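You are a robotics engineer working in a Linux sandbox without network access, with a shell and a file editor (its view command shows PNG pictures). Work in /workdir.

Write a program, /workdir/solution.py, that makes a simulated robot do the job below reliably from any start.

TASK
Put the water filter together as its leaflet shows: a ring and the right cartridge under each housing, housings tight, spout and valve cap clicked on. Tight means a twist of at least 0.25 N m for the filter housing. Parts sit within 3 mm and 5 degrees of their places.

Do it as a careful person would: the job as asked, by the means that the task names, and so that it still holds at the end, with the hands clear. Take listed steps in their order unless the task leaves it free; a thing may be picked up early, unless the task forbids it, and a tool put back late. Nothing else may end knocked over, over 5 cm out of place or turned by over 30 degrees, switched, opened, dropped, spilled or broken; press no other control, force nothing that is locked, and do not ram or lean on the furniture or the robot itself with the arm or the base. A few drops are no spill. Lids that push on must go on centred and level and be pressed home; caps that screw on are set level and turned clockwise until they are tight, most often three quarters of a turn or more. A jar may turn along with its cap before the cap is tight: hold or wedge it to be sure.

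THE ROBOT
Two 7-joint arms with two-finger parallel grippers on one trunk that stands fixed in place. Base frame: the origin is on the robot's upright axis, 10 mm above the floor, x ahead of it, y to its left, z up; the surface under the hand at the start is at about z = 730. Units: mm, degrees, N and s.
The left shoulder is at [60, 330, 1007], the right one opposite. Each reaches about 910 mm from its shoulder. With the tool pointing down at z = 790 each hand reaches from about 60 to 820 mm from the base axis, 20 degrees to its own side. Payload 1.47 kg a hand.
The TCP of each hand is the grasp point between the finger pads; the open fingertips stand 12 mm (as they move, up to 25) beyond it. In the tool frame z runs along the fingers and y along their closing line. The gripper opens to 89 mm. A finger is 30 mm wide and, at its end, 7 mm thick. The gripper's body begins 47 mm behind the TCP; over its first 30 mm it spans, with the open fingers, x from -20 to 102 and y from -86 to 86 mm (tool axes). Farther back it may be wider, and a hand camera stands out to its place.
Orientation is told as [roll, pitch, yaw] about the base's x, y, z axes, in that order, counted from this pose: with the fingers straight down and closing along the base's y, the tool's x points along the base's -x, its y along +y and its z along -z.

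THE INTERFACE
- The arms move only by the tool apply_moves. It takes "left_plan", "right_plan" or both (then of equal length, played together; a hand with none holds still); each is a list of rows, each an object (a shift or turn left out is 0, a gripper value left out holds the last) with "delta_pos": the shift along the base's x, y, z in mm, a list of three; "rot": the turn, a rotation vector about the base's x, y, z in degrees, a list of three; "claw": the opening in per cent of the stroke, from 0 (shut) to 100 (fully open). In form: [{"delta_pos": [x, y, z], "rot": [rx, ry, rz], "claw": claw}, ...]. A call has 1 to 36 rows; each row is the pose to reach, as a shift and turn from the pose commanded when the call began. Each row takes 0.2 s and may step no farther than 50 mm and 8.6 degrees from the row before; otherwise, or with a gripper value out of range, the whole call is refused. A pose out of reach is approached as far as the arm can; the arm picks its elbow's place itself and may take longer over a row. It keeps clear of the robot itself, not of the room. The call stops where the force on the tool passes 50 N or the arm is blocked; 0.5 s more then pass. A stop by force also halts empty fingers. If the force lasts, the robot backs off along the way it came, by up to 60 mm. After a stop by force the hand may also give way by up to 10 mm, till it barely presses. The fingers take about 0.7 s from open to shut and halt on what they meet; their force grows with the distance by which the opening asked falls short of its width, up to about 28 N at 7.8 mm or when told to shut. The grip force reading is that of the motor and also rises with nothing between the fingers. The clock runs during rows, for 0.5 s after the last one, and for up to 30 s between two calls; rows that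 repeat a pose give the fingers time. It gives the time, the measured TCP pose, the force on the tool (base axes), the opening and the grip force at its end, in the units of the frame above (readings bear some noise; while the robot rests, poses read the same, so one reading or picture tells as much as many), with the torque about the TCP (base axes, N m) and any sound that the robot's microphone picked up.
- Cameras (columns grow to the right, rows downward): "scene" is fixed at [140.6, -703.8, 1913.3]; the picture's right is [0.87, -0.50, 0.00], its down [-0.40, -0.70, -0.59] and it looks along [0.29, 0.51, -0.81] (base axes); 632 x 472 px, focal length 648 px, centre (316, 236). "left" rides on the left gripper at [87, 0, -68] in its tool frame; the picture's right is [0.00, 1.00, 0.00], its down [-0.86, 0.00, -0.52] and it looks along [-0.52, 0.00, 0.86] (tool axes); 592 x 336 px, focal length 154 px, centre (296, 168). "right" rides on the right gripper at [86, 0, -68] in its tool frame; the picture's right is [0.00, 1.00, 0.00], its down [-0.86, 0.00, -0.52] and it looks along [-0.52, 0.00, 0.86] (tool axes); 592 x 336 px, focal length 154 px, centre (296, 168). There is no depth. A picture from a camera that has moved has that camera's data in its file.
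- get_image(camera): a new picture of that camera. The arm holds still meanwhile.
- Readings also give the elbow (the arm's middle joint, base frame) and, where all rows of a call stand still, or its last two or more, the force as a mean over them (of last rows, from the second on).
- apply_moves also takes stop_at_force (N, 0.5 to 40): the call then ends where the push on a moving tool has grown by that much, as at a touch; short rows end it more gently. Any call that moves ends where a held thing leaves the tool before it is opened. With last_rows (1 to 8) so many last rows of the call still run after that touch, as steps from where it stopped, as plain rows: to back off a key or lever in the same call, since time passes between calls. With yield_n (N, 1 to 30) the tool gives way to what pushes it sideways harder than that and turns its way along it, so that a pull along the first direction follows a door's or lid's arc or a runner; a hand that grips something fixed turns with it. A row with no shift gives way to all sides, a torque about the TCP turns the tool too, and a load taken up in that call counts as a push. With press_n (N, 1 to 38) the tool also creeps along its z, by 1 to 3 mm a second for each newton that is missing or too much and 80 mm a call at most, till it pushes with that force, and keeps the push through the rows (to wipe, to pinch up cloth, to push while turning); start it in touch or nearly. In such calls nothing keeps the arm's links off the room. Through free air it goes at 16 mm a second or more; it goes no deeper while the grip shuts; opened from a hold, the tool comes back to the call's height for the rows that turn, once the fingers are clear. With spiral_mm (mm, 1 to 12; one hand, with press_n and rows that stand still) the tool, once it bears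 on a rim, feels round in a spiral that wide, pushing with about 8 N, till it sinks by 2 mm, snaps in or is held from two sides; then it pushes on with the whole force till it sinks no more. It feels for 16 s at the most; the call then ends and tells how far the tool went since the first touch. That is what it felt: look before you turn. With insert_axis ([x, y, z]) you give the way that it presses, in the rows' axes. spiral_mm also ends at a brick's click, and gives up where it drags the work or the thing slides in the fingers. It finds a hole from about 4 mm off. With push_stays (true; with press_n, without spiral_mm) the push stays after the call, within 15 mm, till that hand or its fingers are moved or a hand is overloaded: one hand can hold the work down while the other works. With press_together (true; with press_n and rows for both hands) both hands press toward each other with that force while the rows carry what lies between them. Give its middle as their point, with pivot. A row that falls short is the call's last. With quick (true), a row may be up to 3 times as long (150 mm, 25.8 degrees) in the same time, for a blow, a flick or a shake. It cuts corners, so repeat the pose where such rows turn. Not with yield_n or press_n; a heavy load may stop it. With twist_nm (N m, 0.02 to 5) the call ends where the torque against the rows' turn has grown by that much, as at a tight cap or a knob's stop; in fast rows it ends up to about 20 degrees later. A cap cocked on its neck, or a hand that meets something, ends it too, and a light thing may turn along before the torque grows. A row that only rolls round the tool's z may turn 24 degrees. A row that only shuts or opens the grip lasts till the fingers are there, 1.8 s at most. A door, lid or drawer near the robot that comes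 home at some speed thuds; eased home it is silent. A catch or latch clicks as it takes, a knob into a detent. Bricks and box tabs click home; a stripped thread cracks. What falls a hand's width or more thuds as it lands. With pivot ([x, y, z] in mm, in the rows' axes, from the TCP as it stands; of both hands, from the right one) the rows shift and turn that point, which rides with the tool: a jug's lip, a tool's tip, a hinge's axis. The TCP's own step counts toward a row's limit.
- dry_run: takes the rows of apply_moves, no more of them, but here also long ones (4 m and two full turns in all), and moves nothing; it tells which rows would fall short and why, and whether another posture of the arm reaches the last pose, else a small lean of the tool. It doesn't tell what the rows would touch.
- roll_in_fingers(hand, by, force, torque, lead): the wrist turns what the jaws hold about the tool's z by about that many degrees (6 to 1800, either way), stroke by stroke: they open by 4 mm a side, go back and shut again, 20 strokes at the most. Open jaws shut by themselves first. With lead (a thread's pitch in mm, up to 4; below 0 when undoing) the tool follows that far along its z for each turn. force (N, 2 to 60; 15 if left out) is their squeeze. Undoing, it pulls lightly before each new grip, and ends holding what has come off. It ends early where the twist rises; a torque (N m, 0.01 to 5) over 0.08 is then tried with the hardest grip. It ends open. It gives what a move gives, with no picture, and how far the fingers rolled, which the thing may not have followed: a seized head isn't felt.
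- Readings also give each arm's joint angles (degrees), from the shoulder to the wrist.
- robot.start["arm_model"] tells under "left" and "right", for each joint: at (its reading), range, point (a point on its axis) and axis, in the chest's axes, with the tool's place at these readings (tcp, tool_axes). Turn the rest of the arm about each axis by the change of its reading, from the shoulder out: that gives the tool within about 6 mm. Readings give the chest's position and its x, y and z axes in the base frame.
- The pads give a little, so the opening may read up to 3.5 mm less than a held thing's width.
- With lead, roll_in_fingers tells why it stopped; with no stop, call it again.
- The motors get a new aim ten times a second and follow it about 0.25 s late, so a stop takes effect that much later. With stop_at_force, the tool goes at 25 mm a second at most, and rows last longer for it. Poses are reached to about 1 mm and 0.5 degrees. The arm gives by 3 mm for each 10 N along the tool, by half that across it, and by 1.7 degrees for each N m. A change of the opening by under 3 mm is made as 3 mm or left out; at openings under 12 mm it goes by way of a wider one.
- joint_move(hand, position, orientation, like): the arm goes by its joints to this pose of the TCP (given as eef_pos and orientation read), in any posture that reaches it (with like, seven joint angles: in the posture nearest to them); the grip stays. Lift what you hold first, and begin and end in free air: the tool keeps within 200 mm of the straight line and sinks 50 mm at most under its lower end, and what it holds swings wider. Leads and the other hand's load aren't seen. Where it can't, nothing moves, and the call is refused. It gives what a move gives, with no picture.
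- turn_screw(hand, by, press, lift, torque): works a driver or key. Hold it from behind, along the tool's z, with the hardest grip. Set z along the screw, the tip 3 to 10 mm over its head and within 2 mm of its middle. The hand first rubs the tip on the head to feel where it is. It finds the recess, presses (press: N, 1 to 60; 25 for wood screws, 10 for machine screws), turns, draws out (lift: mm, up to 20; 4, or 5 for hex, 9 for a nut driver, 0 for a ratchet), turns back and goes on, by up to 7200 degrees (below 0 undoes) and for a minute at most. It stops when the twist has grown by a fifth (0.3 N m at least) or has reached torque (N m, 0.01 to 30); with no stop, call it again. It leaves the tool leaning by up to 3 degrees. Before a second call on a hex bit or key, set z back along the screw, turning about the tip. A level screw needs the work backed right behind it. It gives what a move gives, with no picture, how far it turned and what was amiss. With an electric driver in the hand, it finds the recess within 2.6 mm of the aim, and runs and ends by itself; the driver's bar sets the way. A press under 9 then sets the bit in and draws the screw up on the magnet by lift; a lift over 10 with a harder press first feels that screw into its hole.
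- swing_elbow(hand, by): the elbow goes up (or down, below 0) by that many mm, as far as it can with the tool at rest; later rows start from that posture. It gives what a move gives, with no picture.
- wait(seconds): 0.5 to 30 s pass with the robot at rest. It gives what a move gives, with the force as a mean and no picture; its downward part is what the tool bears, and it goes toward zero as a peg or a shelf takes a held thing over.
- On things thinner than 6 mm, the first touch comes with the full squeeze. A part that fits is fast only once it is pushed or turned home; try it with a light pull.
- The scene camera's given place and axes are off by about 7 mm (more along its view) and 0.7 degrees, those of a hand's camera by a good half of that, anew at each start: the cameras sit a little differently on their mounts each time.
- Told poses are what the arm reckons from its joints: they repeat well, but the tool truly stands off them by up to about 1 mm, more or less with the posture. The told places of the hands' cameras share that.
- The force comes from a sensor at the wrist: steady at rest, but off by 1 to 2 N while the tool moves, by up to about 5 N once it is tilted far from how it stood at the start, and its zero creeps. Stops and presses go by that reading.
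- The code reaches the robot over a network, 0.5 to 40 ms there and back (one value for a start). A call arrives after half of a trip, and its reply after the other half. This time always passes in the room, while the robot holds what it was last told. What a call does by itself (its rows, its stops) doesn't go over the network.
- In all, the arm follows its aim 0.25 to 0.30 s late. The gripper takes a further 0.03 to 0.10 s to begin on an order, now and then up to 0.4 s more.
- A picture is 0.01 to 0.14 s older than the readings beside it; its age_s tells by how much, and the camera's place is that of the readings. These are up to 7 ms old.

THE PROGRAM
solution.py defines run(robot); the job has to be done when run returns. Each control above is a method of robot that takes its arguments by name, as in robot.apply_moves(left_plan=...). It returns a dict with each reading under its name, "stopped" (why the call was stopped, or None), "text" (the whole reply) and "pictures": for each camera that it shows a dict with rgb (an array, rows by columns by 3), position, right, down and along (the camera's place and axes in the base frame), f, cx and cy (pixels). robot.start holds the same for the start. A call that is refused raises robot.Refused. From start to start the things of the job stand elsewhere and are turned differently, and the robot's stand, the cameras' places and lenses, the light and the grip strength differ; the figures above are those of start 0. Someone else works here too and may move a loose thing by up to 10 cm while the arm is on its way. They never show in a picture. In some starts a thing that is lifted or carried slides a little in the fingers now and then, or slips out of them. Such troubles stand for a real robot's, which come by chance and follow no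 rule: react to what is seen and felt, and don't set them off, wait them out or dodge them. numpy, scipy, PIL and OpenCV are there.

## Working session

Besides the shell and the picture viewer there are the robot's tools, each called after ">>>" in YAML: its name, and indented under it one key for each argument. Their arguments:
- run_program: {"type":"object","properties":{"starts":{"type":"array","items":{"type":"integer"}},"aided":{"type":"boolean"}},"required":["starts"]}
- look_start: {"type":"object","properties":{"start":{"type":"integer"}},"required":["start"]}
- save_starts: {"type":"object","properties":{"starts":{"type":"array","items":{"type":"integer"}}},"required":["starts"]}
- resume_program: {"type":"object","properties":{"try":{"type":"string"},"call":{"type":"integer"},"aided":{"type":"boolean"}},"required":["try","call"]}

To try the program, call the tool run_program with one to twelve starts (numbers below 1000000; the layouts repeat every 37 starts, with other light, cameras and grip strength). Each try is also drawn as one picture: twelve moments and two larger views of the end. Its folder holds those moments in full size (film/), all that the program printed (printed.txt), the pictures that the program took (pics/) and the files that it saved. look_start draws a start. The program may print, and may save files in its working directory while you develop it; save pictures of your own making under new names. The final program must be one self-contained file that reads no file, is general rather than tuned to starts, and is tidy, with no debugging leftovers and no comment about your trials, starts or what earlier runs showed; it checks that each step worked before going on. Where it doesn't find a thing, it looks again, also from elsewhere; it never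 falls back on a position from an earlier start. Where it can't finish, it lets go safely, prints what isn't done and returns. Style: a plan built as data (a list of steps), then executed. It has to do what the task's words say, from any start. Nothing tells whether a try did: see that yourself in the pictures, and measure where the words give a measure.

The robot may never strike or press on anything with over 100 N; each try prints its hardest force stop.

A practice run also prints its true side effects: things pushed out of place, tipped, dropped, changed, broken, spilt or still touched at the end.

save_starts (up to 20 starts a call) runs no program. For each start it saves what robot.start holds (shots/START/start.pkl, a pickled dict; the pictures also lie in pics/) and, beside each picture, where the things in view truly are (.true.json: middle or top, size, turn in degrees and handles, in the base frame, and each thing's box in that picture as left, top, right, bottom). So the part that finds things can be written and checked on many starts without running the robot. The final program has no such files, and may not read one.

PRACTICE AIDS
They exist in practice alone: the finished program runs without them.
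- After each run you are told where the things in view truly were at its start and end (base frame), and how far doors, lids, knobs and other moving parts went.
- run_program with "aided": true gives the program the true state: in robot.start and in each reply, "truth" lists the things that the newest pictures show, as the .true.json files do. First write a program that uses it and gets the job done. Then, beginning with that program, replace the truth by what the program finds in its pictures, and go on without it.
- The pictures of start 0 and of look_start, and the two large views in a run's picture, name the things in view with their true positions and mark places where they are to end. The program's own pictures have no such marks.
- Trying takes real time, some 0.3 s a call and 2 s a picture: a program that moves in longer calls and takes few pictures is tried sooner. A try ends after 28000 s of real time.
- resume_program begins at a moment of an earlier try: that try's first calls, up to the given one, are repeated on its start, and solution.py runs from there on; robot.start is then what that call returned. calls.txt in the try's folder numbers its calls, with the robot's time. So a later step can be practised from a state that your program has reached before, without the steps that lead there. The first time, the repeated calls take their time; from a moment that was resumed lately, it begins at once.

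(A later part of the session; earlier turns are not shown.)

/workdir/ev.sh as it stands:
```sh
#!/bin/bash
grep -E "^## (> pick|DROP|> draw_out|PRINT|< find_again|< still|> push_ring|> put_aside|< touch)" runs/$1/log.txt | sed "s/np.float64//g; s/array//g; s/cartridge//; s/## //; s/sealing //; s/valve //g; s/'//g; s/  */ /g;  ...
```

View /workdir/v/a.png

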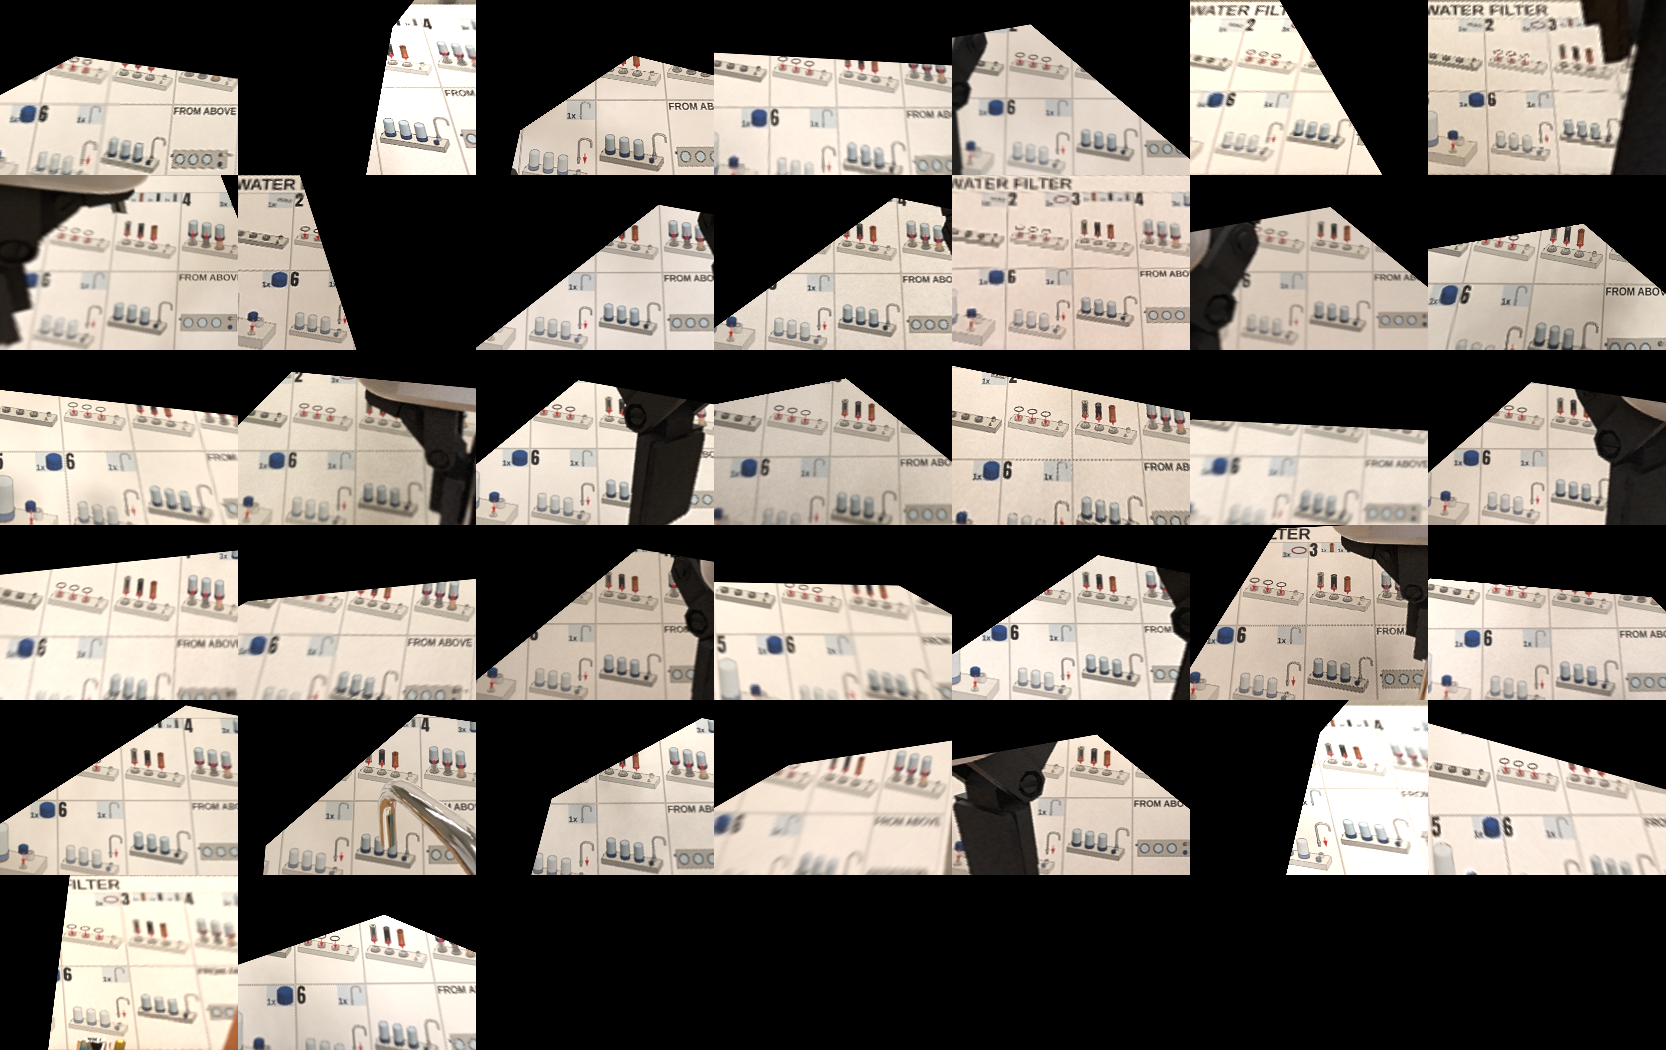

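>>> run_program:
  starts: [74,76,78,79,83,84,91,92,94,95,100,146]

```text
start 74: the program ran to its end; ended at 855 s after 352 calls; force stops 0; side effects: none; picture: runs/028_start74/film.png
truly, at the start (base frame, mm): filter base middle [576.0, -68.0, 775.0], turned 127.0 degrees; cotton cartridge middle [577.0, 177.0, 801.0], turned -26.0 degrees; carbon cartridge middle [675.0, 202.0, 801.0], turned -84.0 degrees; ceramic cartridge middle [406.0, 158.0, 793.0], turned 123.0 degrees; sealing ring middle [559.0, -335.0, 765.0], turned -86.0 degrees; sealing ring middle [649.0, -329.0, 765.0], turned -86.0 degrees; sealing ring middle [739.0, -323.0, 765.0], turned -86.0 degrees; filter housing middle [422.0, 258.0, 779.0], turned -174.0 degrees; filter housing middle [596.0, 273.0, 782.0], turned 91.0 degrees; filter housing middle [681.0, 279.0, 782.0], turned -157.0 degrees; swan-neck spout middle [707.0, -411.0, 833.0], turned -176.0 degrees; valve cap middle [474.0, -385.0, 756.0], turned -154.0 degrees; cartridge board middle [581.0, 238.0, 751.0], turned -84.0 degrees; seal board middle [652.0, -369.0, 761.0], turned -86.0 degrees
truly, at the end (base frame, mm): filter base middle [575.0, -68.0, 775.0], turned 126.0 degrees; cotton cartridge middle [645.0, -164.0, 825.0], turned -58.0 degrees; carbon cartridge middle [595.0, -96.0, 825.0], turned -116.0 degrees; ceramic cartridge middle [544.0, -27.0, 825.0], turned 123.0 degrees; sealing ring middle [545.0, -26.0, 781.0], turned -55.0 degrees; sealing ring middle [645.0, -165.0, 781.0], turned -67.0 degrees; filter housing middle [545.0, -27.0, 831.0], turned 23.0 degrees; filter housing middle [645.0, -164.0, 831.0], turned 52.0 degrees; filter housing middle [595.0, -96.0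, 831.0], turned 50.0 degrees; swan-neck spout middle [454.0, 54.0, 857.0], turned 126.0 degrees; valve cap middle [517.0, 56.0, 792.0], turned -167.0 degrees; peg middle [639.0, 558.0, 788.0], turned -85.0 degrees; thumb nut middle [654.0, 505.0, 762.0], turned -85.0 degrees; seal board middle [651.0, -369.0, 761.0], turned -86.0 degrees; cartridge board middle [581.0, 238.0, 751.0], turned -84.0 degrees; peg middle [702.0, 564.0, 788.0], turned -85.0 degrees

start 76: the program ran to its end; ended at 756 s after 326 calls; force stops 0; side effects: none; picture: runs/028_start76/film.png
truly, at the start (base frame, mm): filter base middle [546.0, -143.0, 765.0], turned 30.0 degrees; cotton cartridge middle [606.0, 115.0, 791.0], turned 102.0 degrees; carbon cartridge middle [685.0, 74.0, 791.0], turned 72.0 degrees; ceramic cartridge middle [415.0, 141.0, 783.0], turned 20.0 degrees; sealing ring middle [467.0, -432.0, 755.0], turned -95.0 degrees; sealing ring middle [556.0, -440.0, 755.0], turned -95.0 degrees; sealing ring middle [646.0, -448.0, 755.0], turned -95.0 degrees; filter housing middle [508.0, 189.0, 793.0], turned -95.0 degrees; filter housing middle [598.0, 181.0, 793.0], turned -95.0 degrees; filter housing middle [688.0, 173.0, 793.0], turned -95.0 degrees; swan-neck spout middle [601.0, -529.0, 823.0], turned 175.0 degrees; valve cap middle [365.0, -491.0, 747.0], turned -129.0 degrees; cartridge board middle [594.0, 141.0, 741.0], turned -95.0 degrees; seal board middle [553.0, -480.0, 751.0], turned -95.0 degrees
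truly, at the end (base frame, mm): filter base middle [543.0, -143.0, 765.0], turned 29.0 degrees; cotton cartridge middle [439.0, -200.0, 815.0], turned -3.0 degrees; carbon cartridge middle [514.0, -159.0, 815.0], turned 86.0 degrees; ceramic cartridge middle [588.0, -118.0, 815.0], turned -55.0 degrees; sealing ring middle [587.0, -118.0, 771.0], turned -111.0 degrees; filter housing middle [513.0, -159.0, 821.0], turned -158.0 degrees; filter housing middle [439.0, -201.0, 821.0], turned -152.0 degrees; filter housing middle [588.0, -118.0, 821.0], turned -105.0 degrees; swan-neck spout middle [679.0, -37.0, 848.0], turned 29.0 degrees; valve cap middle [673.0, -100.0, 782.0], turned -39.0 degrees; seal board middle [553.0, -480.0, 751.0], turned -95.0 degrees; peg middle [728.0, 440.0, 778.0], turned -95.0 degrees
spout clicked on: the spout has moved

start 78: the program ran to its end; ended at 940 s after 363 calls; force stops 0; side effects: wf spout on the floor; picture: runs/028_start78/film.png
truly, at the start (base frame, mm): filter base middle [598.0, 171.0, 775.0], turned -136.0 degrees; cotton cartridge middle [554.0, 384.0, 801.0], turned 83.0 degrees; carbon cartridge middle [668.0, 383.0, 801.0], turned -139.0 degrees; ceramic cartridge middle [483.0, 336.0, 801.0], turned -113.0 degrees; sealing ring middle [600.0, -173.0, 765.0], turned -78.0 degrees; sealing ring middle [688.0, -154.0, 765.0], turned -78.0 degrees; sealing ring middle [776.0, -135.0, 765.0], turned -78.0 degrees; filter housing middle [450.0, 437.0, 782.0], turned 149.0 degrees; filter housing middle [577.0, 457.0, 803.0], turned -80.0 degrees; filter housing middle [666.0, 473.0, 803.0], turned -80.0 degrees; swan-neck spout middle [758.0, -226.0, 833.0], turned -168.0 degrees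; valve cap middle [576.0, -273.0, 765.0], turned -168.0 degrees; cartridge board middle [584.0, 418.0, 751.0], turned -80.0 degrees; seal board middle [697.0, -193.0, 761.0], turned -78.0 degrees
truly, at the end (base frame, mm): filter base middle [597.0, 172.0, 775.0], turned -136.0 degrees; cotton cartridge middle [683.0, 255.0, 825.0], turned 53.0 degrees; carbon cartridge middle [621.0, 195.0, 825.0], turned 162.0 degrees; ceramic cartridge middle [561.0, 136.0, 825.0], turned -128.0 degrees; sealing ring middle [621.0, 195.0, 781.0], turned 54.0 degrees; sealing ring middle [561.0, 136.0, 781.0], turned 69.0 degrees; filter housing middle [560.0, 136.0, 831.0], turned 84.0 degrees; filter housing middle [682.0, 254.0, 831.0], turned -101.0 degrees; filter housing middle [621.0, 195.0, 831.0], turned -97.0 degrees; swan-neck spout middle [383.0, 148.0, 15.0], turned -46.0 degrees; valve cap middle [483.0, 97.0, 792.0], turned -33.0 degrees; cartridge board middle [584.0, 418.0, 751.0], turned -80.0 degrees
housing 2 screwed tight: the housing has moved
spout clicked on: the part has slipped out
spout clicked on: the spout is not where it was
spout clicked on: the spout is not where it was
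spout clicked on: the spout is not where it was
spout clicked on: the spout is not where it was
spout clicked on: the spout is not where it was
spout clicked on: no spout can be taken
not done: spout clicked on

start 79: the program ran to its end; ended at 690 s after 302 calls; force stops 0; side effects: none; picture: runs/028_start79/film.png
truly, at the start (base frame, mm): filter base middle [542.0, -66.0, 762.0], turned 51.0 degrees; cotton cartridge middle [553.0, 209.0, 788.0], turned -86.0 degrees; carbon cartridge middle [618.0, 209.0, 788.0], turned -1.0 degrees; ceramic cartridge middle [439.0, 199.0, 788.0], turned 92.0 degrees; sealing ring middle [498.0, -308.0, 752.0], turned -86.0 degrees; sealing ring middle [588.0, -302.0, 752.0], turned -86.0 degrees; sealing ring middle [678.0, -296.0, 752.0], turned -86.0 degrees; filter housing middle [457.0, 288.0, 790.0], turned -86.0 degrees; filter housing middle [547.0, 294.0, 790.0], turned -86.0 degrees; filter housing middle [637.0, 300.0, 790.0], turned -86.0 degrees; swan-neck spout middle [646.0, -383.0, 820.0], turned -176.0 degrees; valve cap middle [457.0, -396.0, 751.0], turned 138.0 degrees; cartridge board middle [550.0, 254.0, 738.0], turned -86.0 degrees; seal board middle [590.0, -342.0, 748.0], turned -86.0 degrees
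truly, at the end (base frame, mm): filter base middle [541.0, -65.0, 762.0], turned 50.0 degrees; cotton cartridge middle [466.0, -157.0, 812.0], turned -85.0 degrees; carbon cartridge middle [520.0, -92.0, 812.0], turned -32.0 degrees; ceramic cartridge middle [574.0, -26.0, 812.0], turned 151.0 degrees; sealing ring middle [574.0, -26.0, 768.0], turned -115.0 degrees; filter housing middle [574.0, -26.0, 818.0], turned -79.0 degrees; filter housing middle [520.0, -91.0, 818.0], turned -97.0 degrees; filter housing middle [465.0, -157.0, 818.0], turned -140.0 degrees; swan-neck spout middle [630.0, 82.0, 844.0], turned 51.0 degrees; valve cap middle [647.0, 21.0, 779.0], turned -71.0 degrees; seal board middle [590.0, -342.0, 748.0], turned -86.0 degrees; peg middle [637.0, 568.0, 775.0], turned -86.0 degrees; cartridge board middle [550.0, 254.0, 738.0], turned -86.0 degrees; thumb nut middle [651.0, 514.0, 749.0], turned -86.0 degrees; peg middle [700.0, 572.0, 775.0], turned -86.0 degrees
housing 3 screwed tight: the housing has moved

start 83: the program ran to its end; ended at 862 s after 387 calls; force stops 0; side effects: none; picture: runs/028_start83/film.png
truly, at the start (base frame, mm): filter base middle [580.0, -193.0, 767.0], turned -5.0 degrees; cotton cartridge middle [604.0, 124.0, 793.0], turned 75.0 degrees; carbon cartridge middle [689.0, 100.0, 793.0], turned -92.0 degrees; ceramic cartridge middle [509.0, 108.0, 793.0], turned -92.0 degrees; sealing ring middle [489.0, -397.0, 757.0], turned -92.0 degrees; sealing ring middle [579.0, -400.0, 757.0], turned -92.0 degrees; sealing ring middle [669.0, -404.0, 757.0], turned -92.0 degrees; filter housing middle [447.0, 179.0, 772.0], turned -179.0 degrees; filter housing middle [603.0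, 189.0, 795.0], turned -92.0 degrees; filter housing middle [693.0, 185.0, 795.0], turned -92.0 degrees; swan-neck spout middle [628.0, -488.0, 825.0], turned 178.0 degrees; valve cap middle [455.0, -597.0, 749.0], turned 13.0 degrees; cartridge board middle [601.0, 149.0, 743.0], turned -92.0 degrees; seal board middle [577.0, -440.0, 753.0], turned -92.0 degrees
truly, at the end (base frame, mm): filter base middle [578.0, -189.0, 767.0], turned -6.0 degrees; cotton cartridge middle [460.0, -178.0, 817.0], turned 89.0 degrees; carbon cartridge middle [544.0, -186.0, 817.0], turned -168.0 degrees; ceramic cartridge middle [628.0, -195.0, 817.0], turned -126.0 degrees; sealing ring middle [628.0, -194.0, 773.0], turned -16.0 degrees; sealing ring middle [544.0, -186.0, 773.0], turned -63.0 degrees; filter housing middle [629.0, -195.0, 823.0], turned 106.0 degrees; filter housing middle [460.0, -177.0, 823.0], turned -130.0 degrees; filter housing middle [544.0, -186.0, 823.0], turned -175.0 degrees; swan-neck spout middle [750.0, -181.0, 850.0], turned -6.0 degrees; valve cap middle [709.0, -229.0, 784.0], turned 73.0 degrees; peg middle [719.0, 455.0, 780.0], turned -92.0 degrees
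spout clicked on: the base is not where it was
spout clicked on: the right arm was stopped on its way

start 84: the program ran to its end; ended at 915 s after 505 calls; force stops 0; side effects: none; picture: runs/028_start84/film.png
truly, at the start (base frame, mm): filter base middle [623.0, -137.0, 774.0], turned 60.0 degrees; cotton cartridge middle [653.0, 122.0, 800.0], turned -66.0 degrees; carbon cartridge middle [746.0, 106.0, 800.0], turned -116.0 degrees; ceramic cartridge middle [573.0, 112.0, 800.0], turned -33.0 degrees; sealing ring middle [601.0, -441.0, 764.0], turned -82.0 degrees; sealing ring middle [691.0, -429.0, 764.0], turned -82.0 degrees; sealing ring middle [780.0, -417.0, 764.0], turned -82.0 degrees; filter housing middle [545.0, 200.0, 802.0], turned -88.0 degrees; filter housing middle [635.0, 204.0, 802.0], turned -88.0 degrees; filter housing middle [725.0, 208.0, 802.0], turned -88.0 degrees; swan-neck spout middle [754.0, -506.0, 832.0], turned -172.0 degrees; valve cap middle [501.0, -449.0, 756.0], turned 58.0 degrees; cartridge board middle [637.0, 164.0, 750.0], turned -88.0 degrees
truly, at the end (base frame, mm): filter base middle [621.0, -138.0, 774.0], turned 60.0 degrees; cotton cartridge middle [562.0, -241.0, 824.0], turned -35.0 degrees; carbon cartridge middle [605.0, -167.0, 824.0], turned -179.0 degrees; ceramic cartridge middle [647.0, -93.0, 824.0], turned 12.0 degrees; sealing ring middle [562.0, -241.0, 780.0], turned -47.0 degrees; sealing ring middle [646.0, -93.0, 780.0], turned 64.0 degrees; filter housing middle [562.0, -241.0, 830.0], turned -125.0 degrees; filter housing middle [605.0, -167.0, 830.0], turned -20.0 degrees; filter housing middle [647.0, -93.0, 830.0], turned 175.0 degrees; swan-neck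 spout middle [684.0, 23.0, 857.0], turned 60.0 degrees; valve cap middle [711.0, -34.0, 791.0], turned -16.0 degrees; seal board middle [701.0, -468.0, 760.0], turned -83.0 degrees; peg middle [738.0, 473.0, 787.0], turned -89.0 degrees
spout clicked on: the spout has moved

start 91: the program ran to its end; ended at 802 s after 357 calls; force stops 0; side effects: none; picture: runs/028_start91/film.png
truly, at the start (base frame, mm): filter base middle [562.0, 128.0, 768.0], turned -26.0 degrees; cotton cartridge middle [549.0, 327.0, 794.0], turned -45.0 degrees; carbon cartridge middle [649.0, 359.0, 794.0], turned -79.0 degrees; ceramic cartridge middle [440.0, 337.0, 794.0], turned -107.0 degrees; sealing ring middle [579.0, -195.0, 758.0], turned -85.0 degrees; sealing ring middle [668.0, -188.0, 758.0], turned -85.0 degrees; sealing ring middle [758.0, -180.0, 758.0], turned -85.0 degrees; filter housing middle [456.0, 409.0, 796.0], turned -79.0 degrees; filter housing middle [543.0, 412.0, 775.0], turned 175.0 degrees; filter housing middle [633.0, 442.0, 796.0], turned -79.0 degrees; swan-neck spout middle [728.0, -268.0, 826.0], turned -175.0 degrees; valve cap middle [568.0, -312.0, 757.0], turned -73.0 degrees; seal board middle [672.0, -227.0, 754.0], turned -85.0 degrees; cartridge board middle [552.0, 387.0, 744.0], turned -79.0 degrees
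truly, at the end (base frame, mm): filter base middle [560.0, 128.0, 768.0], turned -26.0 degrees; cotton cartridge middle [453.0, 180.0, 818.0], turned -60.0 degrees; carbon cartridge middle [530.0, 143.0, 818.0], turned -64.0 degrees; ceramic cartridge middle [606.0, 105.0, 818.0], turned -167.0 degrees; sealing ring middle [453.0, 181.0, 774.0], turned -58.0 degrees; sealing ring middle [530.0, 142.0, 774.0], turned -50.0 degrees; sealing ring middle [605.0, 105.0, 774.0], turned -72.0 degrees; filter housing middle [453.0, 180.0, 824.0], turned -116.0 degrees; filter housing middle [606.0, 105.0, 824.0], turned 105.0 degrees; filter housing middle [529.0, 143.0, 824.0], turned -117.0 degrees; swan-neck spout middle [724.0, 76.0, 850.0], turned -26.0 degrees; valve cap middle [669.0, 45.0, 785.0], turned -163.0 degrees; cartridge board middle [552.0, 387.0, 744.0], turned -79.0 degrees; thumb nut middle [618.0, 659.0, 755.0], turned -79.0 degrees; peg middle [598.0, 711.0, 781.0], turned -79.0 degrees
spout clicked on: the spout has moved

start 92: the program ran to its end; ended at 902 s after 493 calls; force stops 0; side effects: none; picture: runs/028_start92/film.png
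truly, at the start (base frame, mm): filter base middle [632.0, 6.0, 764.0], turned -31.0 degrees; cotton cartridge middle [652.0, 203.0, 790.0], turned 103.0 degrees; carbon cartridge middle [756.0, 215.0, 790.0], turned -93.0 degrees; ceramic cartridge middle [493.0, 210.0, 782.0], turned -175.0 degrees; sealing ring middle [545.0, -298.0, 754.0], turned -96.0 degrees; sealing ring middle [635.0, -307.0, 754.0], turned -96.0 degrees; sealing ring middle [724.0, -317.0, 754.0], turned -96.0 degrees; filter housing middle [580.0, 308.0, 792.0], turned -93.0 degrees; filter housing middle [670.0, 304.0, 792.0], turned -93.0 degrees; filter housing middle [760.0, 300.0, 792.0], turned -93.0 degrees; swan-neck spout middle [678.0, -397.0, 822.0], turned 174.0 degrees; valve cap middle [458.0, -336.0, 746.0], turned 102.0 degrees; cartridge board middle [668.0, 264.0, 740.0], turned -93.0 degrees; seal board middle [631.0, -347.0, 750.0], turned -96.0 degrees
truly, at the end (base frame, mm): filter base middle [631.0, 8.0, 764.0], turned -31.0 degrees; cotton cartridge middle [530.0, 70.0, 814.0], turned 85.0 degrees; carbon cartridge middle [603.0, 26.0, 814.0], turned -77.0 degrees; ceramic cartridge middle [675.0, -19.0, 814.0], turned 94.0 degrees; sealing ring middle [603.0, 26.0, 770.0], turned -51.0 degrees; sealing ring middle [675.0, -18.0, 770.0], turned -51.0 degrees; sealing ring middle [530.0, 71.0, 770.0], turned -54.0 degrees; filter housing middle [530.0, 70.0, 820.0], turned -128.0 degrees; filter housing middle [602.0, 26.0, 820.0], turned -131.0 degrees; filter housing middle [675.0, -18.0, 820.0], turned -156.0 degrees; swan-neck spout middle [789.0, -59.0, 846.0], turned -33.0 degrees; valve cap middle [732.0, -84.0, 781.0], turned -2.0 degrees; seal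 board middle [628.0, -347.0, 750.0], turned -96.0 degrees

start 94: the program ran to its end; ended at 1324 s after 686 calls; force stops 0; side effects: none; picture: runs/028_start94/film.png
truly, at the start (base frame, mm): filter base middle [614.0, -103.0, 765.0], turned 41.0 degrees; cotton cartridge middle [700.0, 138.0, 791.0], turned 83.0 degrees; carbon cartridge middle [797.0, 138.0, 791.0], turned -97.0 degrees; ceramic cartridge middle [530.0, 197.0, 783.0], turned 5.0 degrees; sealing ring middle [505.0, -333.0, 755.0], turned -102.0 degrees; sealing ring middle [593.0, -351.0, 755.0], turned -102.0 degrees; sealing ring middle [681.0, -369.0, 755.0], turned -102.0 degrees; filter housing middle [628.0, 244.0, 793.0], turned -97.0 degrees; filter housing middle [718.0, 233.0, 793.0], turned -97.0 degrees; filter housing middle [807.0, 222.0, 793.0], turned -97.0 degrees; swan-neck spout middle [627.0, -445.0, 823.0], turned 168.0 degrees; valve cap middle [448.0, -393.0, 754.0], turned -13.0 degrees; seal board middle [585.0, -391.0, 751.0], turned -102.0 degrees
truly, at the end (base frame, mm): filter base middle [612.0, -103.0, 765.0], turned 42.0 degrees; cotton cartridge middle [523.0, -182.0, 815.0], turned 82.0 degrees; carbon cartridge middle [586.0, -125.0, 815.0], turned 143.0 degrees; ceramic cartridge middle [650.0, -69.0, 815.0], turned -70.0 degrees; sealing ring middle [650.0, -68.0, 771.0], turned -7.0 degrees; sealing ring middle [586.0, -125.0, 771.0], turned -65.0 degrees; sealing ring middle [522.0, -181.0, 771.0], turned -71.0 degrees; filter housing middle [586.0, -126.0, 821.0], turned -130.0 degrees; filter housing middle [523.0, -182.0, 821.0], turned -139.0 degrees; filter housing middle [650.0, -69.0, 821.0], turned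 -125.0 degrees; swan-neck spout middle [775.0, -71.0, 759.0], turned 148.0 degrees; valve cap middle [729.0, -33.0, 782.0], turned -113.0 degrees; seal board middle [583.0, -390.0, 751.0], turned -102.0 degrees
spout clicked on: the spout does not go onto its seat
not done: spout clicked on

start 95: the program ran to its end; ended at 736 s after 341 calls; force stops 0; side effects: none; picture: runs/028_start95/film.png
truly, at the start (base frame, mm): filter base middle [481.0, -139.0, 770.0], turned 51.0 degrees; cotton cartridge middle [553.0, 98.0, 796.0], turned -101.0 degrees; carbon cartridge middle [641.0, 81.0, 796.0], turned -101.0 degrees; ceramic cartridge middle [460.0, 92.0, 796.0], turned -33.0 degrees; sealing ring middle [370.0, -381.0, 760.0], turned -101.0 degrees; sealing ring middle [458.0, -398.0, 760.0], turned -101.0 degrees; sealing ring middle [547.0, -415.0, 760.0], turned -101.0 degrees; filter housing middle [480.0, 199.0, 798.0], turned -101.0 degrees; filter housing middle [569.0, 182.0, 798.0], turned -101.0 degrees; filter housing middle [657.0, 165.0, 798.0], turned -101.0 degrees; swan-neck spout middle [494.0, -491.0, 828.0], turned 169.0 degrees; valve cap middle [311.0, -446.0, 760.0], turned 114.0 degrees; seal board middle [451.0, -437.0, 756.0], turned -101.0 degrees; cartridge board middle [561.0, 142.0, 746.0], turned -101.0 degrees; filter leaflet middle [824.0, -224.0, 875.0], turned -98.0 degrees
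truly, at the end (base frame, mm): filter base middle [476.0, -137.0, 770.0], turned 49.0 degrees; cotton cartridge middle [399.0, -227.0, 820.0], turned -132.0 degrees; carbon cartridge middle [455.0, -163.0, 820.0], turned -58.0 degrees; ceramic cartridge middle [510.0, -99.0, 820.0], turned -46.0 degrees; sealing ring middle [398.0, -227.0, 776.0], turned -71.0 degrees; filter housing middle [398.0, -227.0, 826.0], turned -146.0 degrees; filter housing middle [454.0, -163.0, 826.0], turned -96.0 degrees; filter housing middle [510.0, -99.0, 826.0], turned -92.0 degrees; swan-neck spout middle [568.0, 8.0, 852.0], turned 49.0 degrees; valve cap middle [584.0, -53.0, 787.0], turned -91.0 degrees; seal board middle [451.0, -437.0, 756.0], turned -101.0 degrees
housing 1 screwed tight: the housing has moved
spout clicked on: the spout has moved
spout clicked on: the spout has moved

start 100: the program ran to its end; ended at 640 s after 259 calls; force stops 1, the hardest at 50 N; side effects: none; picture: runs/028_start100/film.png
truly, at the start (base frame, mm): filter base middle [466.0, 139.0, 774.0], turned -29.0 degrees; cotton cartridge middle [447.0, 352.0, 800.0], turned -83.0 degrees; carbon cartridge middle [536.0, 364.0, 800.0], turned -83.0 degrees; ceramic cartridge middle [343.0, 334.0, 800.0], turned 42.0 degrees; sealing ring middle [413.0, -161.0, 764.0], turned -83.0 degrees; sealing ring middle [502.0, -150.0, 764.0], turned -83.0 degrees; sealing ring middle [592.0, -139.0, 764.0], turned -83.0 degrees; filter housing middle [347.0, 426.0, 802.0], turned -83.0 degrees; filter housing middle [436.0, 437.0, 802.0], turned -83.0 degrees; filter housing middle [526.0, 448.0, 802.0], turned -83.0 degrees; swan-neck spout middle [565.0, -228.0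, 831.0], turned -173.0 degrees; valve cap middle [429.0, -308.0, 755.0], turned -81.0 degrees; cartridge board middle [441.0, 397.0, 750.0], turned -83.0 degrees; thumb nut middle [520.0, 664.0, 761.0], turned -83.0 degrees; peg middle [503.0, 716.0, 787.0], turned -83.0 degrees; slotted hanger middle [644.0, 597.0, 770.0], turned 7.0 degrees
truly, at the end (base frame, mm): filter base middle [463.0, 143.0, 774.0], turned -30.0 degrees; cotton cartridge middle [359.0, 201.0, 824.0], turned -159.0 degrees; carbon cartridge middle [434.0, 160.0, 824.0], turned -164.0 degrees; ceramic cartridge middle [507.0, 118.0, 824.0], turned -19.0 degrees; sealing ring middle [359.0, 202.0, 780.0], turned -82.0 degrees; sealing ring middle [433.0, 159.0, 780.0], turned -48.0 degrees; sealing ring middle [507.0, 118.0, 780.0], turned 22.0 degrees; filter housing middle [507.0, 118.0, 830.0], turned -135.0 degrees; filter housing middle [433.0, 160.0, 830.0], turned -135.0 degrees; filter housing middle [359.0, 202.0, 830.0], turned -138.0 degrees; swan-neck spout middle [623.0, 80.0, 856.0], turned -31.0 degrees; valve cap middle [566.0, 54.0, 790.0], turned -52.0 degrees; cartridge board middle [441.0, 397.0, 750.0], turned -83.0 degrees; thumb nut middle [520.0, 664.0, 761.0], turned -83.0 degrees; peg middle [503.0, 716.0, 787.0], turned -83.0 degrees; seal board middle [509.0, -190.0, 760.0], turned -84.0 degrees

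start 146: the program ran to its end; ended at 803 s after 334 calls; force stops 0; side effects: none; picture: runs/028_start146/film.png
truly, at the start (base frame, mm): filter base middle [603.0, -91.0, 772.0], turned 46.0 degrees; cotton cartridge middle [644.0, 139.0, 798.0], turned -89.0 degrees; carbon cartridge middle [751.0, 132.0, 798.0], turned 33.0 degrees; ceramic cartridge middle [466.0, 127.0, 790.0], turned -56.0 degrees; sealing ring middle [577.0, -385.0, 762.0], turned -99.0 degrees; sealing ring middle [666.0, -399.0, 762.0], turned -99.0 degrees; sealing ring middle [755.0, -413.0, 762.0], turned -99.0 degrees; filter housing middle [493.0, 223.0, 777.0], turned 179.0 degrees; filter housing middle [643.0, 224.0, 800.0], turned -89.0 degrees; filter housing middle [733.0, 225.0, 800.0], turned -89.0 degrees; swan-neck spout middle [704.0, -491.0, 830.0], turned 171.0 degrees; valve cap middle [548.0, -490.0, 762.0], turned -40.0 degrees; seal board middle [659.0, -438.0, 758.0], turned -99.0 degrees; peg middle [745.0, 495.0, 785.0], turned -89.0 degrees
truly, at the end (base frame, mm): filter base middle [599.0, -90.0, 772.0], turned 45.0 degrees; cotton cartridge middle [515.0, -174.0, 822.0], turned -180.0 degrees; carbon cartridge middle [575.0, -114.0, 822.0], turned 2.0 degrees; ceramic cartridge middle [635.0, -54.0, 822.0], turned -163.0 degrees; sealing ring middle [635.0, -54.0, 778.0], turned -70.0 degrees; filter housing middle [635.0, -54.0, 828.0], turned 81.0 degrees; filter housing middle [515.0, -174.0, 828.0], turned -125.0 degrees; filter housing middle [575.0, -114.0, 828.0], turned -99.0 degrees; swan-neck spout middle [700.0, 49.0, 855.0], turned 46.0 degrees; valve cap middle [712.0, -13.0, 789.0], turned 49.0 degrees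; seal board middle [660.0, -438.0, 758.0], turned -99.0 degrees
```

```bash
cd /workdir; for s in 78 83 84 92 94 100; do echo "== $s"; W=150 ./ev.sh 028_start$s | sed -n '/> pick spout/,$p' | head -24; grep -c "< sink" runs/028_start$s/log.txt; done
```

```text
== 78
> pick spout [ 797 -216 833] ease 15.2 right lean 20/19 roll 4/6 goal [519 59.1 782]
< still (True, 0.82, )
!! the part has slipped out
!! the spout is not where it was
!! the spout is not where it was
!! the spout is not where it was
!! the spout is not where it was
!! the spout is not where it was
!! no spout can be taken
!! spout clicked on
7
== 83
> pick spout [ 663 -489 824] ease 10.0 right lean 10/11 roll -155/-5 goal [ 714 -177 773]
< still (True, 0.72, )
!! the base is not where it was
> put_aside 
!! the right arm was stopped on its way
> put_aside 
< find (([550, -13.4, 744 ]), 0.70, )
> pick spout [550 -13.4 744 ] ease 12.9 right lean -30/62 roll 55/-120 goal [ 714 -177 773]
< still (True, 0.59, )
< find (([ 715, -176, 851]), 0.47, )
> pick spout [ 715 -176 851] ease 15.5 right lean 10/11 roll 25/-22 goal [ 714 -177 773]
< still (True, 0.57, )
!! spout clicked on
14
== 84
> pick spout [ 796 -499 831] ease 5.2 right lean 55/55 roll -103/114 goal [665 -7.9 780]
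< still (False, 0.51, )
< find (([ 793, -501 , 831]), 0.75, )
!! the spout has moved
> pick spout [ 793 -501 831] ease 14.9 right lean 20/19 roll 26/-82 goal [665 -7.9 780]
< still (True, 0.91, )
< find (([663, -9.1, 858]), 0.53, )
> pick spout [663 -9.1 858] ease 10.3 right lean 30/31 roll 91/-62 goal [664 -10. 780]
< still (True, 0.58, )
< find (([666, -7.6, 858]), 0.53, )
> pick spout [666 -7.6 858] ease 15.4 right lean 10/11 roll 18/37 goal [665 -8.6 780]
< still (True, 0.39, )
!! spout clicked on
26
== 92
> pick spout [ 715 -400 821] ease 6.5 right lean 42/42 roll -118/79 goal [760 -39.8 770]
< still (True, 0.56, )
< find (([764, -42.1, 848]), 0.46, )
> pick spout [764 -42.1 848] ease 13.4 right lean 42/43 roll -83/-86 goal [763 -41.4 770]
< still (True, 0.52, )
!! spout clicked on
24
== 94
> pick spout [ 662 -453 822] ease 8.3 right lean 42/42 roll 123/-104 goal [694 5.1 771]
< still (True, 0.68, )
!! the spout does not go onto its seat
> put_aside 
< find (([555, -13.7, 745]), 0.66, )
> pick spout [558 -12.4 742] ease 11.0 right lean 10/12 roll -8/17 goal [ 695 -167 741]
< still (True, 0.49, )
< find (([ 764, -133, 742]), 0.75, )
> pick spout [ 764 -133 742] ease 3.6 right lean 20/21 roll 23/17 goal [ 735 -127 741]
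< still (True, 0.57, )
< find (([804, -90. , 741]), 0.74, )
> pick spout [804 -90. 741] ease 2.6 right lean 20/21 roll 16/17 goal [ 735 -127 741]
< still (True, 0.58, )
< find (([804, -89.4, 742]), 0.75, )
> pick spout [804 -89.4 742] ease 2.1 right lean 20/21 roll 16/17 goal [ 735 -127 741]
< still (True, 0.61, )
< find (([803 , -89.7, 741]), 0.78, )
> pick spout [803 -89.7 741] ease 2.3 right lean 20/21 roll 17/17 goal [ 735 -127 741]
< still (True, 0.63, )
< find (([803, -88.8, 742]), 0.75, )
> pick spout [803 -88.8 742] ease 1.6 right lean 20/23 roll 17/18 goal [ 735 -127 741]
< still (True, 0.62, )
< find (([802 , -90.7, 745]), 0.79, )
> pick spout [802 -90.7 745] ease -0.9 right lean 30/34 roll 21/69 goal [ 762 -155 741]
28
== 100
> pick spout [ 603 -228 831] ease 14.2 right lean -15/-16 roll -3/101 goal [591 100 780]
< still (True, 0.64, )
!! spout clicked on
8
```

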